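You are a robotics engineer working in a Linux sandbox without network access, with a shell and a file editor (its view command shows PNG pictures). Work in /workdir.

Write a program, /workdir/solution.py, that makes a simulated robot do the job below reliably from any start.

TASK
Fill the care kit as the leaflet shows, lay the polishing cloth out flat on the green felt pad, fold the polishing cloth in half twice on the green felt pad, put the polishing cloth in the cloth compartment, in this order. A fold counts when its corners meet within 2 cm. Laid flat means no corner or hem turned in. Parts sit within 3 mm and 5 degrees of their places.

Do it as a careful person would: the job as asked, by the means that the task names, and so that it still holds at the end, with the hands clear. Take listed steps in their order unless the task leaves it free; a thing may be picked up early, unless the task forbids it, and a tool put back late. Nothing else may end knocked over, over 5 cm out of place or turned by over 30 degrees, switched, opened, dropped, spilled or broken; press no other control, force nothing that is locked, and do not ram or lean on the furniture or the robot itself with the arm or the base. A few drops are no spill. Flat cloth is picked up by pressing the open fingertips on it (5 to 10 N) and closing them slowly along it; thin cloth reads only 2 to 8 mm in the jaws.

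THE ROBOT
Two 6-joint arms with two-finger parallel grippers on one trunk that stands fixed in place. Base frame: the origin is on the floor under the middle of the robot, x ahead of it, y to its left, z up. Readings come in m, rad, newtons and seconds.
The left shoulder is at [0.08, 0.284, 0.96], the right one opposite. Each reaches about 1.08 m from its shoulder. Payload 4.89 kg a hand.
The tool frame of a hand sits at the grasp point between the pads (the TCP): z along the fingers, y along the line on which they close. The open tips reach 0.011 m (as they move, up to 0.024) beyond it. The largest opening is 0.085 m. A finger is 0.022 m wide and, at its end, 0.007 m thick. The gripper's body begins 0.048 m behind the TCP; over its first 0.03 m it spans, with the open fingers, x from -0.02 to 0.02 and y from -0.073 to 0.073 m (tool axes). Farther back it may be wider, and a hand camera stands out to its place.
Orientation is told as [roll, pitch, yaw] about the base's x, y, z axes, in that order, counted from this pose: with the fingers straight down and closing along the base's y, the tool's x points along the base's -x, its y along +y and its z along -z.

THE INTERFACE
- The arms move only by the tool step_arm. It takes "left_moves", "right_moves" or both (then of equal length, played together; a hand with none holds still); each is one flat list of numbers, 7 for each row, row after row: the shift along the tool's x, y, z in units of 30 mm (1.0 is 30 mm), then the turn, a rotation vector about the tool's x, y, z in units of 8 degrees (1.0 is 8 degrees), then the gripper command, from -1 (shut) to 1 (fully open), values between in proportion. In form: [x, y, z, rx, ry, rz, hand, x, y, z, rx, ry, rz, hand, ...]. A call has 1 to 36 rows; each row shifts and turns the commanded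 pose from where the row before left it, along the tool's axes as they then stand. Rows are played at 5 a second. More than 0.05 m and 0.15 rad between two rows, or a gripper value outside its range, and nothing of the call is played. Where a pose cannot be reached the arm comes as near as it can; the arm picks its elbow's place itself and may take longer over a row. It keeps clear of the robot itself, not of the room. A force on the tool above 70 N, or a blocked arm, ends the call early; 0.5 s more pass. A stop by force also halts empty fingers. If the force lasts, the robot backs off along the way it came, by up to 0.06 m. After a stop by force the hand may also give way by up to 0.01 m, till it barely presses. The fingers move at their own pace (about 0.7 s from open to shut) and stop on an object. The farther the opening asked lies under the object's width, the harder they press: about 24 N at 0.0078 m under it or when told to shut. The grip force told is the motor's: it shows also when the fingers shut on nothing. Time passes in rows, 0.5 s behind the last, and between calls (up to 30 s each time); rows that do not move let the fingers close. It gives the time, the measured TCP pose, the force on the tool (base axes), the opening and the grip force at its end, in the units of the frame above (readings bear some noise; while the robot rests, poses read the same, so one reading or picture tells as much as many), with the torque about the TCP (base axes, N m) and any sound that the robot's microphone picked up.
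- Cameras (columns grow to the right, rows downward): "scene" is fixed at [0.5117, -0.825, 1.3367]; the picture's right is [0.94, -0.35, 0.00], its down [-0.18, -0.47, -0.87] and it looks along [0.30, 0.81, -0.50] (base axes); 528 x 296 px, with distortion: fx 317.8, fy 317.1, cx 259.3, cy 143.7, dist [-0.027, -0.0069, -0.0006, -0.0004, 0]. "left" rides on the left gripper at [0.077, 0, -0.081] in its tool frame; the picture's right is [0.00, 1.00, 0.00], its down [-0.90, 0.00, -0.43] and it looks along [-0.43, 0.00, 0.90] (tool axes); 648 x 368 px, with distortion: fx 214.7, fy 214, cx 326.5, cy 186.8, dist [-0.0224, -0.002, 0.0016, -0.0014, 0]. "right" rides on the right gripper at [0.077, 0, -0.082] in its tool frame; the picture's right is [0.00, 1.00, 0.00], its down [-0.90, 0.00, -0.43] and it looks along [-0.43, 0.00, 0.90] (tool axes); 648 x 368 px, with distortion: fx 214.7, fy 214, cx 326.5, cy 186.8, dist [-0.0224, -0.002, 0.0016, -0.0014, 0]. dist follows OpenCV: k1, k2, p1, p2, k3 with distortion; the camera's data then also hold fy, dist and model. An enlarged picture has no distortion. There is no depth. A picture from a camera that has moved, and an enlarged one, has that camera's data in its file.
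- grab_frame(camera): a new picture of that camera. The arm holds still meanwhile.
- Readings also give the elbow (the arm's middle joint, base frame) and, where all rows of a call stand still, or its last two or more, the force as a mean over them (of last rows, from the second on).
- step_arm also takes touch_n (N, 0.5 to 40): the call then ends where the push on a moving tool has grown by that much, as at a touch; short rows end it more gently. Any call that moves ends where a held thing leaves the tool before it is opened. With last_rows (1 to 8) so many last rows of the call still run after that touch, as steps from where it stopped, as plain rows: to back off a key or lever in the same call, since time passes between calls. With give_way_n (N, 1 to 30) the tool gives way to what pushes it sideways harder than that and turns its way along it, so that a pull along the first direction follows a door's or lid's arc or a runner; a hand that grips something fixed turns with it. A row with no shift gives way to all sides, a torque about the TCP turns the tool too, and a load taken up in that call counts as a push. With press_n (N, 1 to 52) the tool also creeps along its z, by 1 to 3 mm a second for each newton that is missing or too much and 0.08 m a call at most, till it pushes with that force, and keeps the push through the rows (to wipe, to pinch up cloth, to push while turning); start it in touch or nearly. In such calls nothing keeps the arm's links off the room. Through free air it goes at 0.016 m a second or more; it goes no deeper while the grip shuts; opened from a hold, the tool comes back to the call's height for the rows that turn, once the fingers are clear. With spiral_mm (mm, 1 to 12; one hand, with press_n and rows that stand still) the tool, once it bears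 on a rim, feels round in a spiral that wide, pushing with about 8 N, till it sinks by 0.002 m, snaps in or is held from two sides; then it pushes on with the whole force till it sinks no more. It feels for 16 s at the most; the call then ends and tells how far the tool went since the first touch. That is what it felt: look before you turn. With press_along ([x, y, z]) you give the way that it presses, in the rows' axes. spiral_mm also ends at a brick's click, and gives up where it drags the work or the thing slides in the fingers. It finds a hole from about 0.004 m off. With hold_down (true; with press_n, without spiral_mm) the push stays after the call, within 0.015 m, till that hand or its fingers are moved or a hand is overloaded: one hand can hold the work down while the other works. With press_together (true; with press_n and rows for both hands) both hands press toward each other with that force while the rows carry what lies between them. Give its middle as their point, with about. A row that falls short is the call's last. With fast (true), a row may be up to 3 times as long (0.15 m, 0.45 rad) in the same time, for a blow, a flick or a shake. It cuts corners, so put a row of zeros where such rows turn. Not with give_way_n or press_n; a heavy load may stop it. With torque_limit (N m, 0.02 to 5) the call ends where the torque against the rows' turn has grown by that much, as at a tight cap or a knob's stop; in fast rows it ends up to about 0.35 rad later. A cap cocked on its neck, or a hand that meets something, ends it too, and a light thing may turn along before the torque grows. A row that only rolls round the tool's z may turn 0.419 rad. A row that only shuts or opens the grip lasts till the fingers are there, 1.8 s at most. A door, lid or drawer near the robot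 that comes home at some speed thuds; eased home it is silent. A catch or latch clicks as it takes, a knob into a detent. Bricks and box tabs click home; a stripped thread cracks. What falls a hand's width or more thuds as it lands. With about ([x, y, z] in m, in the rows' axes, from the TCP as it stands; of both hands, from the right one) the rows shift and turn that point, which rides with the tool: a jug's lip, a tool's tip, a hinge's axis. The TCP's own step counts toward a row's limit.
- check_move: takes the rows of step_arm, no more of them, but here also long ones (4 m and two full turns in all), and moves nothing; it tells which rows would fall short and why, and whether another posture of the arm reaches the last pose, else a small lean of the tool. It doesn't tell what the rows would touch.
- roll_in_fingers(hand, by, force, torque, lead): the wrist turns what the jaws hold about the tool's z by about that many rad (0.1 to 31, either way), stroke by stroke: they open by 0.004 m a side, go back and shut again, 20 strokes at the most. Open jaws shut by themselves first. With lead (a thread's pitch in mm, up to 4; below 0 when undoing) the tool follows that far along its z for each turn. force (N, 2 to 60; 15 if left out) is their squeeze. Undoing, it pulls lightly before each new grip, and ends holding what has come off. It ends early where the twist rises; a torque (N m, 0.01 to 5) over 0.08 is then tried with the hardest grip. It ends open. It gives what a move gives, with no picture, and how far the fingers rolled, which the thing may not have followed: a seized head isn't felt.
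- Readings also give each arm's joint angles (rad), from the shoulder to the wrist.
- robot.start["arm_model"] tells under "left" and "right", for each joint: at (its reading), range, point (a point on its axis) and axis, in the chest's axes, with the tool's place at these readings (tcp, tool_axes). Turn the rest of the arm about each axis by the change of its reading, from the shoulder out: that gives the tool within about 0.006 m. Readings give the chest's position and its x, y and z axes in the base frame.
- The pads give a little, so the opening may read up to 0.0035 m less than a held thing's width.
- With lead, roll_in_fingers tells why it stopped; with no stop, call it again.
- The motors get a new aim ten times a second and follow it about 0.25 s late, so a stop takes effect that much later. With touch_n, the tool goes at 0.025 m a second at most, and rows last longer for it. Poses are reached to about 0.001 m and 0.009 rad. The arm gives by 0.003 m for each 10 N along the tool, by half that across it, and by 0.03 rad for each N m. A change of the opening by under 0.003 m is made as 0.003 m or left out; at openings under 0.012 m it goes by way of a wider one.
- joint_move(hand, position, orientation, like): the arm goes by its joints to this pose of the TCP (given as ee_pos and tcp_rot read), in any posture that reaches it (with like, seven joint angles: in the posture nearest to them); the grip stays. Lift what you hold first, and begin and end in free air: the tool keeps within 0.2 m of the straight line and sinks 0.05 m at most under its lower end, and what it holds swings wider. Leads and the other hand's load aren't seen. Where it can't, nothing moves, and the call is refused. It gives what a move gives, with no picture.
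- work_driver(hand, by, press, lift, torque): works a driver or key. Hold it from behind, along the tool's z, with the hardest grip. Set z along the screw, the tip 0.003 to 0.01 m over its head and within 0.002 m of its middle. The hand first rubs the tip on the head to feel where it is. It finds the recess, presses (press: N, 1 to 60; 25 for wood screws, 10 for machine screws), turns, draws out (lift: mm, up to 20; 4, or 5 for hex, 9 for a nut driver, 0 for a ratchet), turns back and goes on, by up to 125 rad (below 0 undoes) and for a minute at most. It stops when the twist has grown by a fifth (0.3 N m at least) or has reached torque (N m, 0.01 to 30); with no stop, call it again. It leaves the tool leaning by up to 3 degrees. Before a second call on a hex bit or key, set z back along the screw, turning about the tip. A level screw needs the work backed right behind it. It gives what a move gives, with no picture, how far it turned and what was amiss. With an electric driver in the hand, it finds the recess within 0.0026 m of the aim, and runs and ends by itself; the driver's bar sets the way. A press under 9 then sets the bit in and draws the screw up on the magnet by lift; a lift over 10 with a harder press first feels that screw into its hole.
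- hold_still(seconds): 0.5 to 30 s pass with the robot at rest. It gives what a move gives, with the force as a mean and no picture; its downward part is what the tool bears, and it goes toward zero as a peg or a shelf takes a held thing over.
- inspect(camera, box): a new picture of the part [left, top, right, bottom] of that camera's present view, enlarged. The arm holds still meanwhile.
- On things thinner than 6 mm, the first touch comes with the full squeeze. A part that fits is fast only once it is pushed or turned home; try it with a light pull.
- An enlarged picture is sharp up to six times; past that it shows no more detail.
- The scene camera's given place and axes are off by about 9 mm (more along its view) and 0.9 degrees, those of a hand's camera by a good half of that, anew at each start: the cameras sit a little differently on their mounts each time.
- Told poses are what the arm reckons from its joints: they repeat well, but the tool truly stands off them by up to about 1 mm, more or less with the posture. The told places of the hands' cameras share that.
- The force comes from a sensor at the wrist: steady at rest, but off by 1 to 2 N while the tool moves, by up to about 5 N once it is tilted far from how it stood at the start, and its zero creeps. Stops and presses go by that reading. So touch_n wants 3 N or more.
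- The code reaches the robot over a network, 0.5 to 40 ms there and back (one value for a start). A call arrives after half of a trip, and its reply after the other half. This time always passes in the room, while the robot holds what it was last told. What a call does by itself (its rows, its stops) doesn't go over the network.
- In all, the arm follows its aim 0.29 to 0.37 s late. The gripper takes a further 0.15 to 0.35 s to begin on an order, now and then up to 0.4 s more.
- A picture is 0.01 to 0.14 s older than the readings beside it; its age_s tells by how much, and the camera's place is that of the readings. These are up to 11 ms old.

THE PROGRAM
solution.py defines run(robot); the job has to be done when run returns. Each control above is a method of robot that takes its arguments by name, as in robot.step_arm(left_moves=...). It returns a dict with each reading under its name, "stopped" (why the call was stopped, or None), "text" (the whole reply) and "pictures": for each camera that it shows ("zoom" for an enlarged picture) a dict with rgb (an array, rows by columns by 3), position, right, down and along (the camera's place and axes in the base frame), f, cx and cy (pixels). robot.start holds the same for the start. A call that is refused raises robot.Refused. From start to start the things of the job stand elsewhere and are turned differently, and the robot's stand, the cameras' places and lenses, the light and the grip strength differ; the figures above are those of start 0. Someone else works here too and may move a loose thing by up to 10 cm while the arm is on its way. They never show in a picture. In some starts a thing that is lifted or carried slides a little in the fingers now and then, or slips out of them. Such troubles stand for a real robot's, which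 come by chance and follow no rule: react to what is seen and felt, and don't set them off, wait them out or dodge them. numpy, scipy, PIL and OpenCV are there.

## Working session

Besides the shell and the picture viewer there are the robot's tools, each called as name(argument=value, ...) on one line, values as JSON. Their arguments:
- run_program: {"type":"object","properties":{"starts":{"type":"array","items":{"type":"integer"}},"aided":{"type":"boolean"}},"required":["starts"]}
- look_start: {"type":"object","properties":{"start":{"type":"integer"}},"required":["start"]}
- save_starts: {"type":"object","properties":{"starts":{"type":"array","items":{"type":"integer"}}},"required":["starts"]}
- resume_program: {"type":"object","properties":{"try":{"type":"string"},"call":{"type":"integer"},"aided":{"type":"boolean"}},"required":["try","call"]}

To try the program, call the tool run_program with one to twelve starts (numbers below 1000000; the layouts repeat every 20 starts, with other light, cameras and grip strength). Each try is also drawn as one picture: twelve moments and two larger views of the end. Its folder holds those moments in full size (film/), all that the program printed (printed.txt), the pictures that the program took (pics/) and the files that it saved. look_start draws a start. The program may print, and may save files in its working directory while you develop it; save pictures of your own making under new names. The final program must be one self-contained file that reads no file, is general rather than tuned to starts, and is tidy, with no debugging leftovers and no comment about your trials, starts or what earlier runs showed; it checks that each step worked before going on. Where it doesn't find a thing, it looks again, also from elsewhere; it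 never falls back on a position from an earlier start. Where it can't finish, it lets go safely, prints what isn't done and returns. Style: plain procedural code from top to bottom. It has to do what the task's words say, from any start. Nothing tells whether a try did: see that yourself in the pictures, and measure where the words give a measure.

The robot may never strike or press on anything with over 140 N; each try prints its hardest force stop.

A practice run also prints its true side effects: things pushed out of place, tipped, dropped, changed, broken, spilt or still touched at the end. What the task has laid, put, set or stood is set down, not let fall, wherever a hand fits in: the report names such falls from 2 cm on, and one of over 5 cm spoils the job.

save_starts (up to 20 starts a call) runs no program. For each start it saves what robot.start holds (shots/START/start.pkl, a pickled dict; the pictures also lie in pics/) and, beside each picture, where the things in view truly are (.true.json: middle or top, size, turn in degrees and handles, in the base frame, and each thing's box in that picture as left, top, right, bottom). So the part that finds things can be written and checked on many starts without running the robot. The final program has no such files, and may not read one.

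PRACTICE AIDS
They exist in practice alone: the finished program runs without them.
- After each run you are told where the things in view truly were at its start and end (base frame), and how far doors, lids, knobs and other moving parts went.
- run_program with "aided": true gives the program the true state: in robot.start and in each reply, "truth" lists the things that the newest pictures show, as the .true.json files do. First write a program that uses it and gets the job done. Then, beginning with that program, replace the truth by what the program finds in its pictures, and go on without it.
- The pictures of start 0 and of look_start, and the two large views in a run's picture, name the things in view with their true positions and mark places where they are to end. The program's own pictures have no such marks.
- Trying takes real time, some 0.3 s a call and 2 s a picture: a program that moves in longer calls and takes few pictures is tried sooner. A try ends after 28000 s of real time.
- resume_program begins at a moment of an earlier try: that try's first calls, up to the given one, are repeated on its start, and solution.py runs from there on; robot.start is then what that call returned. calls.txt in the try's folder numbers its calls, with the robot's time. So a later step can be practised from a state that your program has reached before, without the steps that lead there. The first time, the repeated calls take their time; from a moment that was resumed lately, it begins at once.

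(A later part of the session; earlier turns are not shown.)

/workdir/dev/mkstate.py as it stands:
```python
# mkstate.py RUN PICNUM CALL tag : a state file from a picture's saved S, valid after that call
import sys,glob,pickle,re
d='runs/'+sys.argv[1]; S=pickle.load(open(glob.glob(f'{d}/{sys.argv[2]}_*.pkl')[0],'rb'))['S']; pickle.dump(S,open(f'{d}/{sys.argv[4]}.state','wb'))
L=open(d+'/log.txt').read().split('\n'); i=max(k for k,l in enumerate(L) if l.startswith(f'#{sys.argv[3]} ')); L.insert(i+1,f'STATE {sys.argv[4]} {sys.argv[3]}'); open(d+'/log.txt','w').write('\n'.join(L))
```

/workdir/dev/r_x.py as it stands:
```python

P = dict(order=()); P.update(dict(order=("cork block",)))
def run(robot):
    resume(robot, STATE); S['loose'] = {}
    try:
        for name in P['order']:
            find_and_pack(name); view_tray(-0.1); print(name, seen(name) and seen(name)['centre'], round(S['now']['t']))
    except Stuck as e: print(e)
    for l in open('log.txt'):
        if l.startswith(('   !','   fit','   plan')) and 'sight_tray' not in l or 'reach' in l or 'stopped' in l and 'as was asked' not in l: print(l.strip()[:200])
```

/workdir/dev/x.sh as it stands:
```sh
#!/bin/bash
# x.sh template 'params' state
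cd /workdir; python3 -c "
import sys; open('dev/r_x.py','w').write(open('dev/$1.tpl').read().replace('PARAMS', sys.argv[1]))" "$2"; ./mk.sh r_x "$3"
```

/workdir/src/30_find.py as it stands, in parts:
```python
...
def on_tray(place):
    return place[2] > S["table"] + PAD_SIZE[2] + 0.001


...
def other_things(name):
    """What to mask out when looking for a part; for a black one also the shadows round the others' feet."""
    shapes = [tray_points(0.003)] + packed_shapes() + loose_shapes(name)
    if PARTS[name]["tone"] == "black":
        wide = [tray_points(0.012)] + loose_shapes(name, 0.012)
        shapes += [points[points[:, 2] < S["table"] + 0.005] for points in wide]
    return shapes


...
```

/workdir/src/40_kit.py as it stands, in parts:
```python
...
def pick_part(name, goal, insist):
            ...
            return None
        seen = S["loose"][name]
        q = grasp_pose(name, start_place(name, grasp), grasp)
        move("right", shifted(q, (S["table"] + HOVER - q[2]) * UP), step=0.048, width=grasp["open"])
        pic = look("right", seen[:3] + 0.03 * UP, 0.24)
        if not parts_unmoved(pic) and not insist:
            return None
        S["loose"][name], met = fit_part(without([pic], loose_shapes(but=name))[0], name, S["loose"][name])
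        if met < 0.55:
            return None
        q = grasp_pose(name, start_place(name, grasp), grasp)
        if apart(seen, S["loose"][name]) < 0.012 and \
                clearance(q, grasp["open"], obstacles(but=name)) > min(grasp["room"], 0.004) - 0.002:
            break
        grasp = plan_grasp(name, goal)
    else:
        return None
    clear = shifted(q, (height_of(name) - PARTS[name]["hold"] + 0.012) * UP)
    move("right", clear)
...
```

resume_program(try="103_start139", call=58, aided=true)

```text
start 139: the program crashed; ended at 110 s after 14 calls; force stops 0; side effects: none; picture: runs/106_start139/film.png
truly, at the start (base frame, m): cork block middle [0.748, -0.152, 0.755], turned -114.0 degrees; wax tin middle [0.676, -0.061, 0.756], turned -94.0 degrees; wax brush middle [0.672, -0.253, 0.77], turned 28.0 degrees; oil bottle middle [0.756, -0.291, 0.786], turned 53.0 degrees; yellow wax stick middle [0.814, -0.483, 0.771], turned 130.0 degrees; red wax stick middle [0.735, -0.043, 0.771], turned 24.0 degrees; black wax stick middle [0.811, -0.436, 0.771], turned -11.0 degrees; polishing cloth middle [0.932, 0.45, 0.757], its own corners [[0.825, 0.445, 0.742], [0.858, 0.377, 0.748], [1.022, 0.483, 0.741], [0.915, 0.553, 0.741]], 28% lying open; green felt pad top [0.845, 0.165, 0.743], turned -90.0 degrees; cloth compartment top [0.912, -0.15, 0.746], turned -90.0 degrees
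truly, at the end (base frame, m): cork block middle [0.83, -0.225, 0.789], turned -94.0 degrees; wax tin middle [0.971, -0.29, 0.762], turned -94.0 degrees; wax brush middle [0.672, -0.253, 0.77], turned 28.0 degrees; oil bottle middle [0.756, -0.291, 0.786], turned 53.0 degrees; yellow wax stick middle [0.814, -0.483, 0.771], turned 130.0 degrees; red wax stick middle [0.735, -0.043, 0.771], turned 24.0 degrees; black wax stick middle [0.811, -0.436, 0.771], turned -11.0 degrees; polishing cloth middle [0.932, 0.45, 0.757], its own corners [[0.825, 0.445, 0.742], [0.858, 0.377, 0.748], [1.022, 0.483, 0.741], [0.915, 0.553, 0.741]], 28% lying open; green felt pad top [0.845, 0.165, 0.743], turned -90.0 degrees; cloth compartment top [0.912, -0.15, 0.746], turned -90.0 degrees; care kit tray middle [0.912, -0.22, 0.757], turned -90.0 degrees; leaflet middle [1.151, -0.286, 0.873], turned -86.0 degrees
Traceback (most recent call last):
  File "solution.py", line 1961, in run
    find_and_pack(name); view_tray(-0.1); print(name, seen(name) and seen(name)['centre'], round(S['now']['t']))
    ~~~~~~~~~~~~~^^^^^^
  File "solution.py", line 1249, in find_and_pack
    done = name in S["loose"] and pack_part(name, attempt > 1)
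                                  ~~~~~~~~~^^^^^^^^^^^^^^^^^^^
  File "solution.py", line 1133, in pack_part
    grasp, probes = pick_part(name, pocket_place(name), insist), PROBES if insist else PROBES[:9]
                    ~~~~~~~~~^^^^^^^^^^^^^^^^^^^^^^^^^^^^^^^^^^
  File "solution.py", line 1039, in pick_part
    if not parts_unmoved(pic) and not insist:
           ~~~~~~~~~~~~~^^^^^
  File "solution.py", line 730, in parts_unmoved
    masked = without([pic], other_things(name))[0]
             ~~~~~~~^^^^^^^^^^^^^^^^^^^^^^^^^^^
  File "solution.py", line 625, in without
    blot(pic, pic["free"], points)
    ~~~~^^^^^^^^^^^^^^^^^^^^^^^^^^
  File "solution.py", line 291, in blot
    cv2.fillConvexPoly(mask, cv2.convexHull(np.round(pixels).astype(np.int32)), 0)
    ~~~~~~~~~~~~~~~~~~^^^^^^^^^^^^^^^^^^^^^^^^^^^^^^^^^^^^^^^^^^^^^^^^^^^^^^^^^^^^
cv2.error: OpenCV(4.12.0) /io/opencv/modules/imgproc/src/drawing.cpp:2404: error: (-215:Assertion failed) points.checkVector(2, CV_32S) >= 0 in function 'fillConvexPoly'
```

```bash
cd /workdir; sed -i 's/points\[points\[:, 2\] < S\["table"\] + 0.005\] for points in wide/points[points[:, 2] < points[:, 2].min() + 0.005] for points in wide/' src/30_find.py; grep -n "for points in wide" src/30_find.py; dev/x.sh x18 'dict(order=("cork block",))' 103_start139/fell.state
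```

```text
222:        shapes += [points[points[:, 2] < points[:, 2].min() + 0.005] for points in wide]
```

resume_program(try="103_start139", call=58, aided=true)

```text
start 139: the program ran to its end; ended at 129 s after 27 calls; force stops 0; side effects: none; picture: runs/107_start139/film.png
truly, at the start (base frame, m): cork block middle [0.748, -0.152, 0.755], turned -114.0 degrees; wax tin middle [0.676, -0.061, 0.756], turned -94.0 degrees; wax brush middle [0.672, -0.253, 0.77], turned 28.0 degrees; oil bottle middle [0.756, -0.291, 0.786], turned 53.0 degrees; yellow wax stick middle [0.814, -0.483, 0.771], turned 130.0 degrees; red wax stick middle [0.735, -0.043, 0.771], turned 24.0 degrees; black wax stick middle [0.811, -0.436, 0.771], turned -11.0 degrees; polishing cloth middle [0.932, 0.45, 0.757], its own corners [[0.825, 0.445, 0.742], [0.858, 0.377, 0.748], [1.022, 0.483, 0.741], [0.915, 0.553, 0.741]], 28% lying open; green felt pad top [0.845, 0.165, 0.743], turned -90.0 degrees; cloth compartment top [0.912, -0.15, 0.746], turned -90.0 degrees
truly, at the end (base frame, m): cork block middle [0.883, -0.288, 0.761], turned -90.0 degrees; wax tin middle [0.971, -0.29, 0.762], turned -94.0 degrees; wax brush middle [0.672, -0.253, 0.77], turned 28.0 degrees; oil bottle middle [0.756, -0.291, 0.786], turned 53.0 degrees; yellow wax stick middle [0.814, -0.483, 0.771], turned 130.0 degrees; red wax stick middle [0.735, -0.043, 0.771], turned 24.0 degrees; black wax stick middle [0.811, -0.436, 0.771], turned -11.0 degrees; polishing cloth middle [0.932, 0.45, 0.757], its own corners [[0.825, 0.445, 0.742], [0.858, 0.377, 0.748], [1.022, 0.483, 0.741], [0.915, 0.553, 0.741]], 28% lying open; green felt pad top [0.845, 0.165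, 0.743], turned -90.0 degrees; cloth compartment top [0.912, -0.15, 0.746], turned -90.0 degrees; care kit tray middle [0.912, -0.22, 0.757], turned -90.0 degrees; leaflet middle [1.151, -0.286, 0.873], turned -86.0 degrees
cork block [0.883, -0.288, 0.761] 129
! on tray cork block [0.831, -0.228, 0.773, -0.105] [0.83, -0.225, 0.789]
plan {'turn': 0.0, 'along': 0.0, 'width': 0.05, 'lean': 0.0, 'end': 0.0, 'start': -0.105, 'open': 0.07, 'room': 0.001}
fit cork block [0.8299, -0.2262, 0.773, -0.0753] 0.58 err [-0.1, -1.2] [0.83, -0.225, 0.789]
```

```bash
cd /workdir; python3 - <<'E'
s=open('src/40_kit.py').read()
s=s.replace("        if met < 0.55:\n            return None\n        q = grasp_pose","        if met < (0.4 if on_tray(seen) else 0.55):\n            return None\n        q = grasp_pose")
open('src/40_kit.py','w').write(s)
E
grep -h "left the tool" runs/*/log.txt | grep -vE "pack_part|carry_part|seat_part|lower_onto|pick_part" | awk '{print $3}' | sort | uniq -c; grep -h "= flat" runs/*/log.txt | awk '{print $3,$5}' | sort | uniq -c
./mk.sh r_full; cp -r src dev/src_108
```

```text
      2 fold_once
      2 fold_once/carry
      4 l
      1 park
      2 pinch
      1 stow_cloth/lay_in_compartment
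      1 False 1
      1 False 2
     40 True 1
      1 True None
```

run_program(starts=[311,321,322,324,326,328,330,333,335,337,338,339], aided=true)

```text
start 311: the program ran to its end; ended at 282 s after 206 calls; force stops 0; side effects: none; picture: runs/108_start311/film.png
truly, at the start (base frame, m): cork block middle [0.687, -0.068, 0.755], turned -80.0 degrees; wax tin middle [0.674, -0.245, 0.756], turned -44.0 degrees; wax brush middle [0.73, -0.421, 0.77], turned -133.0 degrees; oil bottle middle [0.691, -0.147, 0.786], turned -55.0 degrees; yellow wax stick middle [0.627, -0.153, 0.771], turned -46.0 degrees; red wax stick middle [0.636, -0.349, 0.771], turned -123.0 degrees; black wax stick middle [0.728, -0.326, 0.771], turned -25.0 degrees; polishing cloth middle [0.772, 0.597, 0.755], its own corners [[0.661, 0.58, 0.741], [0.707, 0.512, 0.748], [0.853, 0.634, 0.741], [0.731, 0.681, 0.741]], 33% lying open; green felt pad top [0.795, 0.215, 0.743], turned -90.0 degrees; cloth compartment top [0.862, -0.1, 0.746], turned -90.0 degrees; care kit tray middle [0.862, -0.17, 0.757], turned -90.0 degrees
truly, at the end (base frame, m): cork block middle [0.833, -0.237, 0.761], turned -91.0 degrees; wax tin middle [0.919, -0.239, 0.762], turned -45.0 degrees; wax brush middle [0.921, -0.304, 0.776], turned -134.0 degrees; oil bottle middle [0.866, -0.303, 0.792], turned -56.0 degrees; yellow wax stick middle [0.785, -0.281, 0.777], turned -46.0 degrees; red wax stick middle [0.784, -0.319, 0.777], turned -123.0 degrees; black wax stick middle [0.701, -0.272, 0.749], turned -23.0 degrees; polishing cloth middle [0.772, 0.597, 0.755], its own corners [[0.661, 0.58, 0.741], [0.707, 0.512, 0.748], [0.853, 0.634, 0.741], [0.731, 0.681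, 0.741]], 33% lying open; green felt pad top [0.795, 0.215, 0.743], turned -90.0 degrees; cloth compartment top [0.862, -0.099, 0.746], turned -90.0 degrees; care kit tray middle [0.862, -0.169, 0.757], turned -90.0 degrees
Stopped, as the black wax stick could not be packed. Not done: fill the care kit; lay the cloth out flat; fold the cloth twice; put the cloth in its compartment.
! sight_tray [0.8636, -0.1699, 0.7405, -0.0014]
! lying black wax stick [0.702, -0.271, 0.741, 1.168] 0.0 [0.701, -0.272, 0.749]
! lying black wax stick [0.702, -0.271, 0.741, 1.168] 0.0 [0.701, -0.272, 0.749]
! lying black wax stick [0.974, -0.364, 0.741, 3.203] 0.0 [0.701, -0.272, 0.749]
! on tray black wax stick False [0.701, -0.272, 0.749]
! sight_tray [0.8643, -0.1702, 0.7405, -0.0099]
! lying black wax stick [0.702, -0.271, 0.741, 1.166] 0.0 [0.701, -0.272, 0.749]
! lying black wax stick [0.702, -0.271, 0.741, 1.169] 0.0 [0.701, -0.272, 0.749]
! lying black wax stick [0.953, -0.368, 0.741, 6.351] 0.0 [0.701, -0.272, 0.749]
! on tray black wax stick False [0.701, -0.272, 0.749]
! sight_tray [0.864, -0.1699, 0.7405, -0.0108]
! lying black wax stick [0.702, -0.271, 0.741, 1.168] 0.0 [0.701, -0.272, 0.749]
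! lying black wax stick [0.701, -0.271, 0.741, 1.166] 0.0 [0.701, -0.272, 0.749]
! lying black wax stick [0.625, 0.281, 0.744, 0.002] 0.0 [0.701, -0.272, 0.749]
! on tray black wax stick False [0.701, -0.272, 0.749]
! sight_tray [0.8643, -0.1703, 0.7405, -0.0074]
! lying black wax stick [0.902, -0.2, 0.741, 0.0] 0.0 [0.701, -0.272, 0.749]
! lying black wax stick [1.002, -0.126, 0.741, 4.479] 0.0 [0.701, -0.272, 0.749]
! lying black wax stick [0.701, -0.271, 0.741, 1.164] 0.0 [0.701, -0.272, 0.749]
! on tray black wax stick False [0.701, -0.272, 0.749]
! sight_tray [0.8645, -0.1704, 0.7405, -0.0096]
! lying black wax stick [0.702, -0.271, 0.741, 1.166] 0.0 [0.701, -0.272, 0.749]
! lying black wax stick [0.703, -0.272, 0.741, 1.208] 0.0 [0.701, -0.272, 0.749]
! lying black wax stick [0.968, -0.362, 0.741, 3.359] 0.0 [0.701, -0.272, 0.749]
! on tray black wax stick False [0.701, -0.272, 0.749]
! sight_tray [0.8644, -0.1704, 0.7405, -0.01]
! lying black wax stick [0.702, -0.271, 0.741, 1.165] 0.0 [0.701, -0.272, 0.749]
! lying black wax stick [0.703, -0.272, 0.741, 1.21] 0.0 [0.701, -0.272, 0.749]
! lying black wax stick [0.926, -0.355, 0.741, 5.555] 0.0 [0.701, -0.272, 0.749]
! on tray black wax stick False [0.701, -0.272, 0.749]
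282 379

start 321: the program ran to its end; ended at 388 s after 202 calls; force stops 0; side effects: none; picture: runs/108_start321/film.png
truly, at the start (base frame, m): cork block middle [0.743, -0.076, 0.755], turned -88.0 degrees; wax tin middle [0.747, -0.001, 0.756], turned 93.0 degrees; wax brush middle [0.668, -0.162, 0.77], turned -174.0 degrees; oil bottle middle [0.734, -0.317, 0.786], turned 154.0 degrees; yellow wax stick middle [0.839, -0.391, 0.771], turned 150.0 degrees; red wax stick middle [0.675, -0.275, 0.771], turned -86.0 degrees; black wax stick middle [0.673, -0.094, 0.771], turned -63.0 degrees; polishing cloth middle [0.89, 0.503, 0.758], its own corners [[0.814, 0.563, 0.756], [0.79, 0.495, 0.749], [0.984, 0.458, 0.741], [0.955, 0.592, 0.741]], 27% lying open; green felt pad top [0.845, 0.215, 0.743], turned -90.0 degrees; cloth compartment top [0.912, -0.1, 0.746], turned -90.0 degrees; care kit tray middle [0.912, -0.17, 0.757], turned -90.0 degrees
truly, at the end (base frame, m): cork block middle [0.882, -0.238, 0.761], turned -90.0 degrees; wax tin middle [0.97, -0.238, 0.762], turned 93.0 degrees; wax brush middle [0.971, -0.303, 0.776], turned 172.0 degrees; oil bottle middle [0.917, -0.303, 0.792], turned 153.0 degrees; yellow wax stick middle [0.836, -0.28, 0.777], turned 150.0 degrees; red wax stick middle [0.836, -0.319, 0.777], turned -85.0 degrees; black wax stick middle [0.869, -0.3, 0.777], turned -62.0 degrees; polishing cloth middle [0.919, -0.092, 0.749], its own corners [[0.846, -0.021, 0.747], [0.848, -0.024, 0.751], [0.86, -0.017, 0.747], [0.851, -0.022, 0.747]], 27% lying open; green felt pad top [0.845, 0.215, 0.743], turned -90.0 degrees; cloth compartment top [0.912, -0.099, 0.746], turned -90.0 degrees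; care kit tray middle [0.912, -0.169, 0.757], turned -90.0 degrees
The job is done.
= kit 182 probes 1111111 worst 2
= flat True draws 1 strokes 3 ((0.751, 0.99), [291, 294, 294, 296, 415, 416])
= pinch True [0.002, 0.002]
= strip True [0.271, 0.152] 0.972 (0.757, [[0, 3, 5], [-1, 6, 6], [-294, -6, -16], 'max', 9])
= hem True [0.002, 0.002]
= packet True [0.152, 0.151] 0.962 (0.755, [[0, 3, 0], [1, 3, -1], [0, 0, 4], 'max', 5])
= slid 0.006 [[0, 3, 0], [7, -3, 0], [-2, 3, 3], 'max', 9]
= slid 0.017 [[0, 2, 0], [8, -3, 0], [-3, 4, 3], 'max', 10]
= crease True 0.0033
= end True [[-2, 3, -4], [-9, -5, 0], [8, 3, -2], 'max', 15]
388 695

start 322: the program ran to its end; ended at 489 s after 259 calls; force stops 0; side effects: none; picture: runs/108_start322/film.png
truly, at the start (base frame, m): cork block middle [0.752, -0.131, 0.755], turned -90.0 degrees; wax tin middle [0.757, -0.05, 0.756], turned -58.0 degrees; wax brush middle [0.75, -0.31, 0.77], turned 153.0 degrees; oil bottle middle [0.671, -0.068, 0.786], turned -131.0 degrees; yellow wax stick middle [0.691, -0.425, 0.771], turned 44.0 degrees; red wax stick middle [0.731, -0.386, 0.771], turned -48.0 degrees; black wax stick middle [0.677, -0.156, 0.771], turned 173.0 degrees; polishing cloth middle [0.911, 0.526, 0.759], its own corners [[0.82, 0.546, 0.746], [0.835, 0.468, 0.756], [0.999, 0.542, 0.741], [0.944, 0.636, 0.741]], 26% lying open; green felt pad top [0.845, 0.165, 0.743], turned -90.0 degrees; cloth compartment top [0.912, -0.15, 0.746], turned -90.0 degrees; care kit tray middle [0.912, -0.22, 0.757], turned -90.0 degrees
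truly, at the end (base frame, m): cork block middle [0.883, -0.288, 0.761], turned -90.0 degrees; wax tin middle [0.971, -0.289, 0.762], turned -149.0 degrees; wax brush middle [0.971, -0.354, 0.776], turned 152.0 degrees; oil bottle middle [0.916, -0.355, 0.792], turned -132.0 degrees; yellow wax stick middle [0.835, -0.332, 0.777], turned 44.0 degrees; red wax stick middle [0.836, -0.37, 0.777], turned -48.0 degrees; black wax stick middle [0.868, -0.352, 0.777], turned 173.0 degrees; polishing cloth middle [0.919, -0.148, 0.749], its own corners [[0.846, -0.075, 0.747], [0.846, -0.086, 0.751], [0.857, -0.077, 0.747], [0.848, -0.079, 0.747]], 27% lying open; green felt pad top [0.845, 0.165, 0.743], turned -90.0 degrees; cloth compartment top [0.912, -0.149, 0.746], turned -90.0 degrees; care kit tray middle [0.912, -0.219, 0.757], turned -90.0 degrees
The job is done.
! lying wax tin [0.731, -0.092, 0.739, 4.674] 0.3 [0.731, -0.082, 0.756]
! lying wax tin [0.731, -0.089, 0.739, 4.746] 0.41 [0.731, -0.082, 0.756]
! #46 t=72.7 pack_part/pick_part r q=[0.7323, -  w=0.0763 stopped in row 5 (right hand): the force on the tool changed
! lying wax tin [0.731, -0.073, 0.739, 1.589] 0.31 [0.731, -0.082, 0.756]
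! lying wax tin [0.732, -0.089, 0.739, 4.776] 0.38 [0.731, -0.082, 0.756]
! lying wax tin [1.046, -0.407, 0.739, 0.0] 0.0 [0.731, -0.082, 0.756]
! #65 t=100.4 pack_part/pick_part r q=[0.7316,   w=0.0763 stopped in row 5 (right hand): the force on the tool changed
! lying wax tin [0.73, -0.092, 0.739, 4.568] 0.28 [0.731, -0.082, 0.756]
! lying wax tin [0.731, -0.089, 0.739, 4.728] 0.44 [0.731, -0.082, 0.756]
! lying wax tin [1.054, -0.332, 0.739, 2.969] 0.0 [0.731, -0.082, 0.756]
= kit 280 probes 1111131 worst 1
= flat True draws 1 strokes 3 ((0.754, 0.98), [287, 292, 294, 295, 411, 415])
= pinch True [0.0022, 0.0022]
= strip True [0.272, 0.152] 0.954 (0.761, [[-4, 18, 0], [-6, 4, 6], [-293, 3, -13], 'max', 18])
= hem True [0.0022, 0.0022]
= packet True [0.155, 0.152] 0.94 (0.765, [[-4, 16, 0], [6, 2, -2], [-1, 6, 2], 'max', 16])
= slid 0.016 [[-5, 16, 0], [10, -1, -1], [-4, 6, 2], 'max', 18]
= crease True 0.0032
= end True [[0, 11, -4], [-9, -2, 0], [6, 2, -2], 'max', 15]
489 831

start 324: the program ran to its end; ended at 404 s after 195 calls; force stops 0; side effects: none; picture: runs/108_start324/film.png
truly, at the start (base frame, m): cork block middle [0.689, -0.104, 0.755], turned -93.0 degrees; wax tin middle [0.712, -0.344, 0.756], turned 77.0 degrees; wax brush middle [0.627, -0.329, 0.77], turned -93.0 degrees; oil bottle middle [0.614, -0.265, 0.786], turned -2.0 degrees; yellow wax stick middle [0.714, -0.506, 0.771], turned -4.0 degrees; red wax stick middle [0.717, -0.262, 0.771], turned 30.0 degrees; black wax stick middle [0.898, -0.501, 0.771], turned -16.0 degrees; polishing cloth middle [0.872, 0.437, 0.757], its own corners [[0.802, 0.449, 0.741], [0.786, 0.382, 0.749], [0.955, 0.456, 0.741], [0.882, 0.538, 0.741]], 25% lying open; green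 felt pad top [0.795, 0.115, 0.743], turned -90.0 degrees; cloth compartment top [0.862, -0.2, 0.746], turned -90.0 degrees; care kit tray middle [0.862, -0.27, 0.757], turned -90.0 degrees
truly, at the end (base frame, m): cork block middle [0.832, -0.338, 0.761], turned -90.0 degrees; wax tin middle [0.92, -0.338, 0.762], turned 77.0 degrees; wax brush middle [0.923, -0.404, 0.776], turned -93.0 degrees; oil bottle middle [0.865, -0.405, 0.792], turned -2.0 degrees; yellow wax stick middle [0.785, -0.381, 0.777], turned -5.0 degrees; red wax stick middle [0.784, -0.419, 0.777], turned 30.0 degrees; black wax stick middle [0.82, -0.4, 0.777], turned -16.0 degrees; polishing cloth middle [0.866, -0.196, 0.748], its own corners [[0.792, -0.128, 0.747], [0.794, -0.13, 0.751], [0.803, -0.124, 0.747], [0.795, -0.128, 0.747]], 27% lying open; green felt pad top [0.795, 0.115, 0.743], turned -90.0 degrees; cloth compartment top [0.862, -0.199, 0.746], turned -90.0 degrees; care kit tray middle [0.862, -0.269, 0.757], turned -90.0 degrees
The job is done.
= kit 192 probes 1111111 worst 2
= flat True draws 1 strokes 3 ((0.751, 0.98), [290, 293, 293, 294, 414, 414])
= pinch True [0.002, 0.002]
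= strip True [0.274, 0.151] 0.977 (0.756, [[-2, 6, 1], [-4, 2, 7], [-294, -7, -12], 'max', 8])
= hem True [0.002, 0.002]
= packet True [0.152, 0.15] 0.964 (0.755, [[-3, 4, 1], [3, 1, -1], [0, 0, 2], 'max', 5])
= slid 0.011 [[-2, 4, 1], [7, -3, -1], [-2, 2, 2], 'max', 9]
= crease True 0.0043
= end True [[-2, 2, -4], [-8, -4, 0], [6, 3, -2], 'max', 12]
404 707

start 326: the program ran to its end; ended at 446 s after 244 calls; force stops 0; side effects: none; picture: runs/108_start326/film.png
truly, at the start (base frame, m): cork block middle [0.671, -0.163, 0.755], turned -71.0 degrees; wax tin middle [0.676, -0.055, 0.756], turned -82.0 degrees; wax brush middle [0.715, -0.524, 0.77], turned -51.0 degrees; oil bottle middle [0.717, -0.283, 0.786], turned 118.0 degrees; yellow wax stick middle [0.636, -0.459, 0.771], turned 116.0 degrees; red wax stick middle [0.653, -0.281, 0.771], turned -88.0 degrees; black wax stick middle [0.652, -0.358, 0.771], turned -99.0 degrees; polishing cloth middle [0.813, 0.548, 0.755], its own corners [[0.731, 0.549, 0.741], [0.729, 0.48, 0.75], [0.919, 0.574, 0.741], [0.802, 0.639, 0.741]], 29% lying open; green felt pad top [0.795, 0.165, 0.743], turned -90.0 degrees; cloth compartment top [0.862, -0.15, 0.746], turned -90.0 degrees; care kit tray middle [0.862, -0.22, 0.757], turned -90.0 degrees
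truly, at the end (base frame, m): cork block middle [0.83, -0.287, 0.761], turned -90.0 degrees; wax tin middle [0.919, -0.288, 0.762], turned -76.0 degrees; wax brush middle [0.921, -0.353, 0.776], turned -51.0 degrees; oil bottle middle [0.865, -0.352, 0.792], turned 119.0 degrees; yellow wax stick middle [0.785, -0.33, 0.777], turned 115.0 degrees; red wax stick middle [0.784, -0.368, 0.777], turned -88.0 degrees; black wax stick middle [0.817, -0.349, 0.777], turned -100.0 degrees; polishing cloth middle [0.868, -0.147, 0.749], its own corners [[0.794, -0.077, 0.747], [0.797, -0.08, 0.751], [0.806, -0.073, 0.747], [0.796, -0.081, 0.747]], 27% lying open; green felt pad top [0.795, 0.165, 0.743], turned -90.0 degrees; cloth compartment top [0.863, -0.148, 0.746], turned -91.0 degrees; care kit tray middle [0.862, -0.218, 0.757], turned -91.0 degrees
The job is done.
! lying wax tin [0.654, -0.113, 0.74, 5.669] 0.39 [0.644, -0.108, 0.756]
! lying wax tin [0.651, -0.111, 0.74, 5.786] 0.45 [0.644, -0.108, 0.756]
= kit 218 probes 2311311 worst 2
= flat True draws 1 strokes 6 ((0.751, 0.99), [293, 293, 295, 295, 415, 416])
= pinch True [0.0019, 0.0019]
= strip True [0.27, 0.15] 0.978 (0.752, [[0, 4, 2], [-5, -1, 6], [-292, 0, -15], 'max', 8])
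= hem True [0.0019, 0.0019]
= packet True [0.147, 0.15] 0.968 (0.756, [[-1, 4, 2], [2, -2, 0], [-4, -1, 3], 'max', 7])
= slid 0.012 [[-1, 5, 1], [2, -3, -1], [0, 0, 3], 'max', 6]
= crease True 0.0029
= end True [[-3, 3, -4], [-10, -8, 0], [6, 2, -2], 'max', 13]
446 764

start 328: the program ran to its end; ended at 407 s after 207 calls; force stops 0; side effects: none; picture: runs/108_start328/film.png
truly, at the start (base frame, m): cork block middle [0.735, -0.18, 0.755], turned 99.0 degrees; wax tin middle [0.702, -0.076, 0.756], turned 173.0 degrees; wax brush middle [0.838, -0.513, 0.77], turned -90.0 degrees; oil bottle middle [0.725, -0.264, 0.786], turned 82.0 degrees; yellow wax stick middle [0.784, -0.277, 0.771], turned -104.0 degrees; red wax stick middle [0.683, -0.375, 0.771], turned 87.0 degrees; black wax stick middle [0.84, -0.419, 0.771], turned 63.0 degrees; polishing cloth middle [0.831, 0.504, 0.756], its own corners [[0.73, 0.5, 0.741], [0.766, 0.43, 0.749], [0.912, 0.546, 0.741], [0.797, 0.59, 0.741]], 26% lying open; green felt pad top [0.845, 0.165, 0.743], turned -90.0 degrees; cloth compartment top [0.912, -0.15, 0.746], turned -90.0 degrees
truly, at the end (base frame, m): cork block middle [0.882, -0.287, 0.761], turned 90.0 degrees; wax tin middle [0.969, -0.29, 0.762], turned 173.0 degrees; wax brush middle [0.972, -0.354, 0.776], turned -90.0 degrees; oil bottle middle [0.916, -0.354, 0.792], turned 82.0 degrees; yellow wax stick middle [0.836, -0.332, 0.777], turned -104.0 degrees; red wax stick middle [0.835, -0.369, 0.777], turned 87.0 degrees; black wax stick middle [0.869, -0.349, 0.777], turned 13.0 degrees; polishing cloth middle [0.916, -0.146, 0.749], its own corners [[0.839, -0.078, 0.747], [0.846, -0.078, 0.752], [0.854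, -0.077, 0.747], [0.842, -0.082, 0.747]], 27% lying open; green felt pad top [0.845, 0.165, 0.743], turned -90.0 degrees; cloth compartment top [0.912, -0.149, 0.746], turned -90.0 degrees; care kit tray middle [0.912, -0.219, 0.757], turned -90.0 degrees
The job is done.
= kit 186 probes 1111111 worst 2
= flat True draws 1 strokes 5 ((0.751, 0.99), [290, 292, 293, 293, 413, 413])
= pinch True [0.002, 0.002]
= strip True [0.27, 0.152] 0.96 (0.761, [[3, -2, 3], [-1, 3, 8], [-291, -2, -16], 'max', 9])
= hem True [0.002, 0.002]
= packet True [0.153, 0.152] 0.94 (0.758, [[4, -1, 1], [-3, 1, -2], [2, -4, 2], 'max', 9])
= slid 0.01 [[4, -1, 1], [16, -9, 0], [-7, 1, 2], 'max', 18]
= crease True 0.0028
= end True [[-7, 0, -5], [-12, -5, 0], [6, -2, -2], 'max', 15]
407 783

start 330: the program ran to its end; ended at 405 s after 196 calls; force stops 0; side effects: none; picture: runs/108_start330/film.png
truly, at the start (base frame, m): cork block middle [0.698, -0.188, 0.755], turned -95.0 degrees; wax tin middle [0.645, -0.095, 0.756], turned -58.0 degrees; wax brush middle [0.684, -0.551, 0.77], turned -96.0 degrees; oil bottle middle [0.675, -0.259, 0.786], turned -121.0 degrees; yellow wax stick middle [0.71, -0.388, 0.771], turned -129.0 degrees; red wax stick middle [0.71, -0.329, 0.771], turned -61.0 degrees; black wax stick middle [0.617, -0.228, 0.771], turned 140.0 degrees; polishing cloth middle [0.843, 0.473, 0.758], its own corners [[0.76, 0.499, 0.742], [0.764, 0.425, 0.755], [0.949, 0.477, 0.741], [0.847, 0.566, 0.741]], 26% lying open; green felt pad top [0.795, 0.115, 0.743], turned -90.0 degrees; cloth compartment top [0.862, -0.2, 0.746], turned -90.0 degrees; care kit tray middle [0.862, -0.27, 0.757], turned -90.0 degrees
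truly, at the end (base frame, m): cork block middle [0.832, -0.338, 0.761], turned -90.0 degrees; wax tin middle [0.919, -0.341, 0.762], turned -59.0 degrees; wax brush middle [0.921, -0.406, 0.776], turned -97.0 degrees; oil bottle middle [0.865, -0.405, 0.792], turned -123.0 degrees; yellow wax stick middle [0.785, -0.383, 0.777], turned -130.0 degrees; red wax stick middle [0.785, -0.421, 0.777], turned -61.0 degrees; black wax stick middle [0.819, -0.402, 0.777], turned 141.0 degrees; polishing cloth middle [0.865, -0.2, 0.749], its own corners [[0.791, -0.129, 0.749], [0.794, -0.135, 0.75], [0.802, -0.129, 0.747], [0.795, -0.13, 0.747]], 25% lying open; green felt pad top [0.795, 0.115, 0.743], turned -90.0 degrees; cloth compartment top [0.862, -0.2, 0.746], turned -90.0 degrees; care kit tray middle [0.862, -0.27, 0.757], turned -90.0 degrees
The job is done.
! held oil bottle [-1.0, -0.2, -3.6]
= kit 195 probes 1111111 worst 2
= flat True draws 1 strokes 3 ((0.754, 0.98), [292, 293, 295, 296, 415, 416])
= pinch True [0.002, 0.002]
= strip True [0.271, 0.151] 0.981 (0.758, [[1, 7, 0], [-2, 10, 4], [-290, -6, -16], 'max', 11])
= hem True [0.002, 0.002]
= packet True [0.154, 0.149] 0.957 (0.758, [[0, 5, 1], [1, 6, 0], [2, -4, 2], 'max', 9])
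= slid 0.009 [[1, 5, 1], [6, 1, 0], [0, -1, 2], 'max', 6]
= crease True 0.0032
= end True [[-3, 6, -1], [-7, -1, 0], [6, 2, -2], 'max', 11]
405 713

start 333: the program ran to its end; ended at 391 s after 207 calls; force stops 0; side effects: none; picture: runs/108_start333/film.png
truly, at the start (base frame, m): cork block middle [0.644, -0.224, 0.755], turned -180.0 degrees; wax tin middle [0.677, -0.13, 0.756], turned -87.0 degrees; wax brush middle [0.691, -0.362, 0.77], turned -79.0 degrees; oil bottle middle [0.619, -0.343, 0.786], turned 49.0 degrees; yellow wax stick middle [0.722, -0.232, 0.771], turned -28.0 degrees; red wax stick middle [0.699, -0.518, 0.771], turned -107.0 degrees; black wax stick middle [0.669, -0.432, 0.771], turned -18.0 degrees; polishing cloth middle [0.833, 0.373, 0.757], its own corners [[0.734, 0.395, 0.741], [0.748, 0.313, 0.749], [0.925, 0.394, 0.743], [0.815, 0.469, 0.741]], 28% lying open; green felt pad top [0.795, 0.115, 0.743], turned -90.0 degrees; cloth compartment top [0.862, -0.2, 0.746], turned -90.0 degrees; care kit tray middle [0.862, -0.27, 0.757], turned -90.0 degrees
truly, at the end (base frame, m): cork block middle [0.832, -0.336, 0.761], turned -90.0 degrees; wax tin middle [0.919, -0.337, 0.762], turned -88.0 degrees; wax brush middle [0.921, -0.402, 0.776], turned -79.0 degrees; oil bottle middle [0.865, -0.401, 0.792], turned 48.0 degrees; yellow wax stick middle [0.785, -0.379, 0.777], turned -28.0 degrees; red wax stick middle [0.787, -0.418, 0.777], turned -107.0 degrees; black wax stick middle [0.819, -0.398, 0.777], turned -19.0 degrees; polishing cloth middle [0.868, -0.195, 0.749], its own corners [[0.794, -0.126, 0.748], [0.797, -0.129, 0.75], [0.806, -0.124, 0.747], [0.796, -0.126, 0.747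]], 27% lying open; green felt pad top [0.795, 0.115, 0.743], turned -90.0 degrees; cloth compartment top [0.862, -0.197, 0.746], turned -90.0 degrees; care kit tray middle [0.862, -0.267, 0.757], turned -90.0 degrees
The job is done.
= kit 189 probes 1111511 worst 2
= flat True draws 1 strokes 3 ((0.751, 0.99), [291, 294, 295, 296, 415, 416])
= pinch True [0.002, 0.002]
= strip True [0.272, 0.15] 0.969 (0.757, [[0, 4, 0], [-3, 9, 4], [-292, -6, -14], 'max', 10])
= hem True [0.002, 0.002]
= packet True [0.151, 0.149] 0.967 (0.755, [[-1, 3, 1], [2, 7, -1], [0, 0, 2], 'max', 7])
= slid 0.013 [[0, 4, 1], [8, 0, -1], [-2, 3, 2], 'max', 8]
= crease True 0.0029
= end True [[-3, 3, -2], [-10, -2, 0], [6, 2, -2], 'max', 12]
391 695

start 335: the program ran to its end; ended at 398 s after 200 calls; force stops 0; side effects: none; picture: runs/108_start335/film.png
truly, at the start (base frame, m): cork block middle [0.685, -0.12, 0.755], turned -87.0 degrees; wax tin middle [0.633, -0.261, 0.756], turned -30.0 degrees; wax brush middle [0.682, -0.557, 0.77], turned 113.0 degrees; oil bottle middle [0.696, -0.445, 0.786], turned 168.0 degrees; yellow wax stick middle [0.629, -0.41, 0.771], turned -110.0 degrees; red wax stick middle [0.714, -0.305, 0.771], turned 64.0 degrees; black wax stick middle [0.717, -0.364, 0.771], turned -68.0 degrees; polishing cloth middle [0.865, 0.424, 0.757], its own corners [[0.783, 0.492, 0.742], [0.759, 0.416, 0.75], [0.956, 0.38, 0.741], [0.958, 0.495, 0.741]], 29% lying open; green felt pad top [0.795, 0.115, 0.743], turned -90.0 degrees; cloth compartment top [0.862, -0.2, 0.746], turned -90.0 degrees
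truly, at the end (base frame, m): cork block middle [0.832, -0.335, 0.761], turned -91.0 degrees; wax tin middle [0.918, -0.336, 0.762], turned -31.0 degrees; wax brush middle [0.921, -0.401, 0.776], turned 113.0 degrees; oil bottle middle [0.864, -0.401, 0.792], turned 167.0 degrees; yellow wax stick middle [0.784, -0.378, 0.777], turned -110.0 degrees; red wax stick middle [0.784, -0.416, 0.777], turned 63.0 degrees; black wax stick middle [0.819, -0.398, 0.777], turned -68.0 degrees; polishing cloth middle [0.866, -0.195, 0.749], its own corners [[0.793, -0.124, 0.748], [0.796, -0.128, 0.751], [0.806, -0.12, 0.747], [0.796, -0.127, 0.747]], 27% lying open; green felt pad top [0.795, 0.115, 0.743], turned -90.0 degrees; cloth compartment top [0.863, -0.196, 0.746], turned -90.0 degrees; care kit tray middle [0.862, -0.266, 0.757], turned -90.0 degrees
The job is done.
= kit 188 probes 1111131 worst 2
= flat True draws 1 strokes 3 ((0.752, 0.99), [292, 293, 295, 295, 414, 417])
= pinch True [0.0021, 0.0021]
= strip True [0.269, 0.15] 0.983 (0.755, [[1, 5, 0], [-4, 0, 6], [-292, -4, -15], 'max', 7])
= hem True [0.0021, 0.0021]
= packet True [0.147, 0.152] 0.968 (0.756, [[0, 4, 0], [1, 1, -1], [-4, 0, 2], 'max', 6])
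= slid 0.013 [[0, 4, 0], [3, -2, 0], [-2, 2, 2], 'max', 7]
= crease True 0.0029
= end True [[-3, 4, -3], [-10, -7, 0], [6, 2, -2], 'max', 14]
398 689

start 337: the program ran to its end; ended at 413 s after 217 calls; force stops 0; side effects: none; picture: runs/108_start337/film.png
truly, at the start (base frame, m): cork block middle [0.655, -0.197, 0.755], turned -14.0 degrees; wax tin middle [0.714, -0.103, 0.756], turned -92.0 degrees; wax brush middle [0.707, -0.319, 0.77], turned -62.0 degrees; oil bottle middle [0.804, -0.503, 0.786], turned -67.0 degrees; yellow wax stick middle [0.721, -0.475, 0.771], turned 27.0 degrees; red wax stick middle [0.723, -0.231, 0.771], turned 25.0 degrees; black wax stick middle [0.733, -0.437, 0.771], turned 5.0 degrees; polishing cloth middle [0.811, 0.411, 0.756], its own corners [[0.724, 0.419, 0.741], [0.728, 0.344, 0.75], [0.901, 0.428, 0.741], [0.826, 0.523, 0.741]], 31% lying open; green felt pad top [0.795, 0.115, 0.743], turned -90.0 degrees; cloth compartment top [0.862, -0.2, 0.746], turned -90.0 degrees; care kit tray middle [0.862, -0.27, 0.757], turned -90.0 degrees
truly, at the end (base frame, m): cork block middle [0.832, -0.338, 0.761], turned -90.0 degrees; wax tin middle [0.918, -0.339, 0.762], turned -82.0 degrees; wax brush middle [0.922, -0.406, 0.776], turned -62.0 degrees; oil bottle middle [0.865, -0.405, 0.792], turned -68.0 degrees; yellow wax stick middle [0.786, -0.383, 0.777], turned 1.0 degrees; red wax stick middle [0.785, -0.421, 0.777], turned 25.0 degrees; black wax stick middle [0.818, -0.402, 0.777], turned 5.0 degrees; polishing cloth middle [0.868, -0.196, 0.749], its own corners [[0.798, -0.123, 0.747], [0.8, -0.127, 0.75], [0.813, -0.118, 0.747], [0.802, -0.123, 0.747]], 26% lying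 open; green felt pad top [0.795, 0.115, 0.743], turned -90.0 degrees; cloth compartment top [0.862, -0.199, 0.746], turned -90.0 degrees; care kit tray middle [0.862, -0.269, 0.757], turned -90.0 degrees
The job is done.
! lying wax tin [0.646, -0.123, 0.74, 4.34] 0.37 [0.65, -0.113, 0.756]
! lying wax tin [0.647, -0.103, 0.74, 1.869] 0.36 [0.65, -0.113, 0.756]
= kit 209 probes 1111111 worst 2
= flat True draws 1 strokes 3 ((0.753, 0.99), [292, 293, 294, 296, 415, 416])
= pinch True [0.0021, 0.0021]
= strip True [0.276, 0.151] 0.969 (0.757, [[-1, 6, 7], [-5, -1, 7], [-291, -12, -17], 'max', 9])
= hem True [0.0021, 0.0021]
= packet True [0.151, 0.152] 0.959 (0.755, [[1, 4, 1], [2, 1, -1], [0, 2, 2], 'max', 6])
= slid 0.013 [[1, 4, 1], [6, -2, -1], [-4, 2, 2], 'max', 8]
= crease True 0.0027
= end True [[-2, 4, -3], [-11, -5, 0], [8, 4, -2], 'max', 16]
413 724

start 338: the program ran to its end; ended at 441 s after 226 calls; force stops 0; side effects: none; picture: runs/108_start338/film.png
truly, at the start (base frame, m): cork block middle [0.702, -0.263, 0.755], turned -163.0 degrees; wax tin middle [0.687, -0.129, 0.756], turned 29.0 degrees; wax brush middle [0.638, -0.415, 0.77], turned -61.0 degrees; oil bottle middle [0.71, -0.354, 0.786], turned -90.0 degrees; yellow wax stick middle [0.76, -0.484, 0.771], turned -54.0 degrees; red wax stick middle [0.637, -0.269, 0.771], turned 52.0 degrees; black wax stick middle [0.757, -0.537, 0.771], turned 143.0 degrees; polishing cloth middle [0.854, 0.445, 0.755], its own corners [[0.746, 0.434, 0.741], [0.779, 0.367, 0.75], [0.933, 0.49, 0.741], [0.857, 0.543, 0.741]], 28% lying open; green felt pad top [0.795, 0.115, 0.743], turned -90.0 degrees; cloth compartment top [0.862, -0.2, 0.746], turned -90.0 degrees
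truly, at the end (base frame, m): cork block middle [0.832, -0.338, 0.761], turned -90.0 degrees; wax tin middle [0.92, -0.341, 0.762], turned 29.0 degrees; wax brush middle [0.922, -0.405, 0.776], turned -61.0 degrees; oil bottle middle [0.865, -0.405, 0.792], turned -91.0 degrees; yellow wax stick middle [0.786, -0.383, 0.777], turned -79.0 degrees; red wax stick middle [0.785, -0.421, 0.777], turned 52.0 degrees; black wax stick middle [0.819, -0.402, 0.777], turned 143.0 degrees; polishing cloth middle [0.864, -0.198, 0.75], its own corners [[0.789, -0.127, 0.747], [0.791, -0.137, 0.753], [0.798, -0.129, 0.747], [0.791, -0.131, 0.747]], 26% lying open; green felt pad top [0.795, 0.115, 0.743], turned -90.0 degrees; cloth compartment top [0.862, -0.199, 0.746], turned -90.0 degrees; care kit tray middle [0.862, -0.269, 0.757], turned -90.0 degrees
The job is done.
= kit 185 probes 1111111 worst 2
= flat True draws 1 strokes 3 ((0.751, 0.99), [290, 292, 295, 295, 413, 415])
= pinch False [0.03, 0.03]
= flat True draws 1 strokes 7 ((0.751, 0.99), [289, 293, 294, 296, 413, 415])
= pinch True [0.0019, 0.0019]
= strip True [0.27, 0.148] 0.928 (0.773, [[3, 5, 1], [-2, 7, 7], [-292, 11, -13], 'max', 10])
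= hem True [0.0019, 0.0019]
= packet True [0.152, 0.154] 0.927 (0.761, [[3, 8, 1], [-1, 3, -2], [6, -2, 2], 'max', 10])
= slid 0.009 [[2, 8, 1], [7, -2, -1], [-2, -2, 2], 'max', 9]
= crease True 0.0033
= end True [[-2, 10, -6], [-7, -2, 0], [4, 2, -3], 'max', 12]
441 853

start 339: the program ran to its end; ended at 481 s after 245 calls; force stops 0; side effects: none; picture: runs/108_start339/film.png
truly, at the start (base frame, m): cork block middle [0.748, -0.152, 0.755], turned -114.0 degrees; wax tin middle [0.676, -0.061, 0.756], turned -94.0 degrees; wax brush middle [0.672, -0.253, 0.77], turned 28.0 degrees; oil bottle middle [0.756, -0.291, 0.786], turned 53.0 degrees; yellow wax stick middle [0.814, -0.483, 0.771], turned 130.0 degrees; red wax stick middle [0.735, -0.043, 0.771], turned 24.0 degrees; black wax stick middle [0.811, -0.436, 0.771], turned -11.0 degrees; polishing cloth middle [0.932, 0.45, 0.757], its own corners [[0.825, 0.445, 0.742], [0.858, 0.377, 0.748], [1.022, 0.483, 0.741], [0.915, 0.553, 0.741]], 28% lying open; green felt pad top [0.845, 0.165, 0.743], turned -90.0 degrees; cloth compartment top [0.912, -0.15, 0.746], turned -90.0 degrees
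truly, at the end (base frame, m): cork block middle [0.883, -0.287, 0.761], turned -90.0 degrees; wax tin middle [0.969, -0.289, 0.762], turned -92.0 degrees; wax brush middle [0.97, -0.353, 0.776], turned 29.0 degrees; oil bottle middle [0.915, -0.353, 0.792], turned 55.0 degrees; yellow wax stick middle [0.835, -0.331, 0.777], turned 129.0 degrees; red wax stick middle [0.836, -0.369, 0.777], turned 24.0 degrees; black wax stick middle [0.868, -0.349, 0.777], turned -12.0 degrees; polishing cloth middle [0.94, -0.148, 0.752], its own corners [[0.857, -0.088, 0.748], [0.847, -0.102, 0.75], [0.903, -0.063, 0.747], [0.861, -0.089, 0.747]], 27% lying open; green felt pad top [0.845, 0.165, 0.743], turned -90.0 degrees; cloth compartment top [0.912, -0.148, 0.746], turned -90.0 degrees; care kit tray middle [0.912, -0.218, 0.757], turned -90.0 degrees
Stopped, as the cloth does not lie within its compartment. Not done: put the cloth in its compartment.
= kit 198 probes 1111111 worst 2
= flat True draws 1 strokes 3 ((0.753, 0.98), [290, 290, 294, 296, 411, 416])
= pinch False [0.03, 0.03]
= flat True draws 1 strokes 7 ((0.753, 1.0), [291, 292, 293, 295, 413, 416])
= pinch True [0.002, 0.002]
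= strip True [0.27, 0.152] 0.974 (0.758, [[-1, 13, 4], [-3, 13, 6], [-293, -1, -16], 'max', 15])
= hem True [0.002, 0.002]
= packet True [0.156, 0.159] 0.897 (0.763, [[-1, 12, 0], [-3, 8, -1], [3, 8, 2], 'max', 18])
= slid -0.02 [[-1, 11, 1], [25, -14, 0], [-16, 20, 0], 'max', 43]
= slid 0.016 [[-2, 10, 1], [35, -22, 0], [-22, 24, 0], 'max', 57]
= crease True 0.0027
= end False [[10, 14, -2], [-42, -26, 0], [30, 19, -2], 'max', 68]
481 871
```

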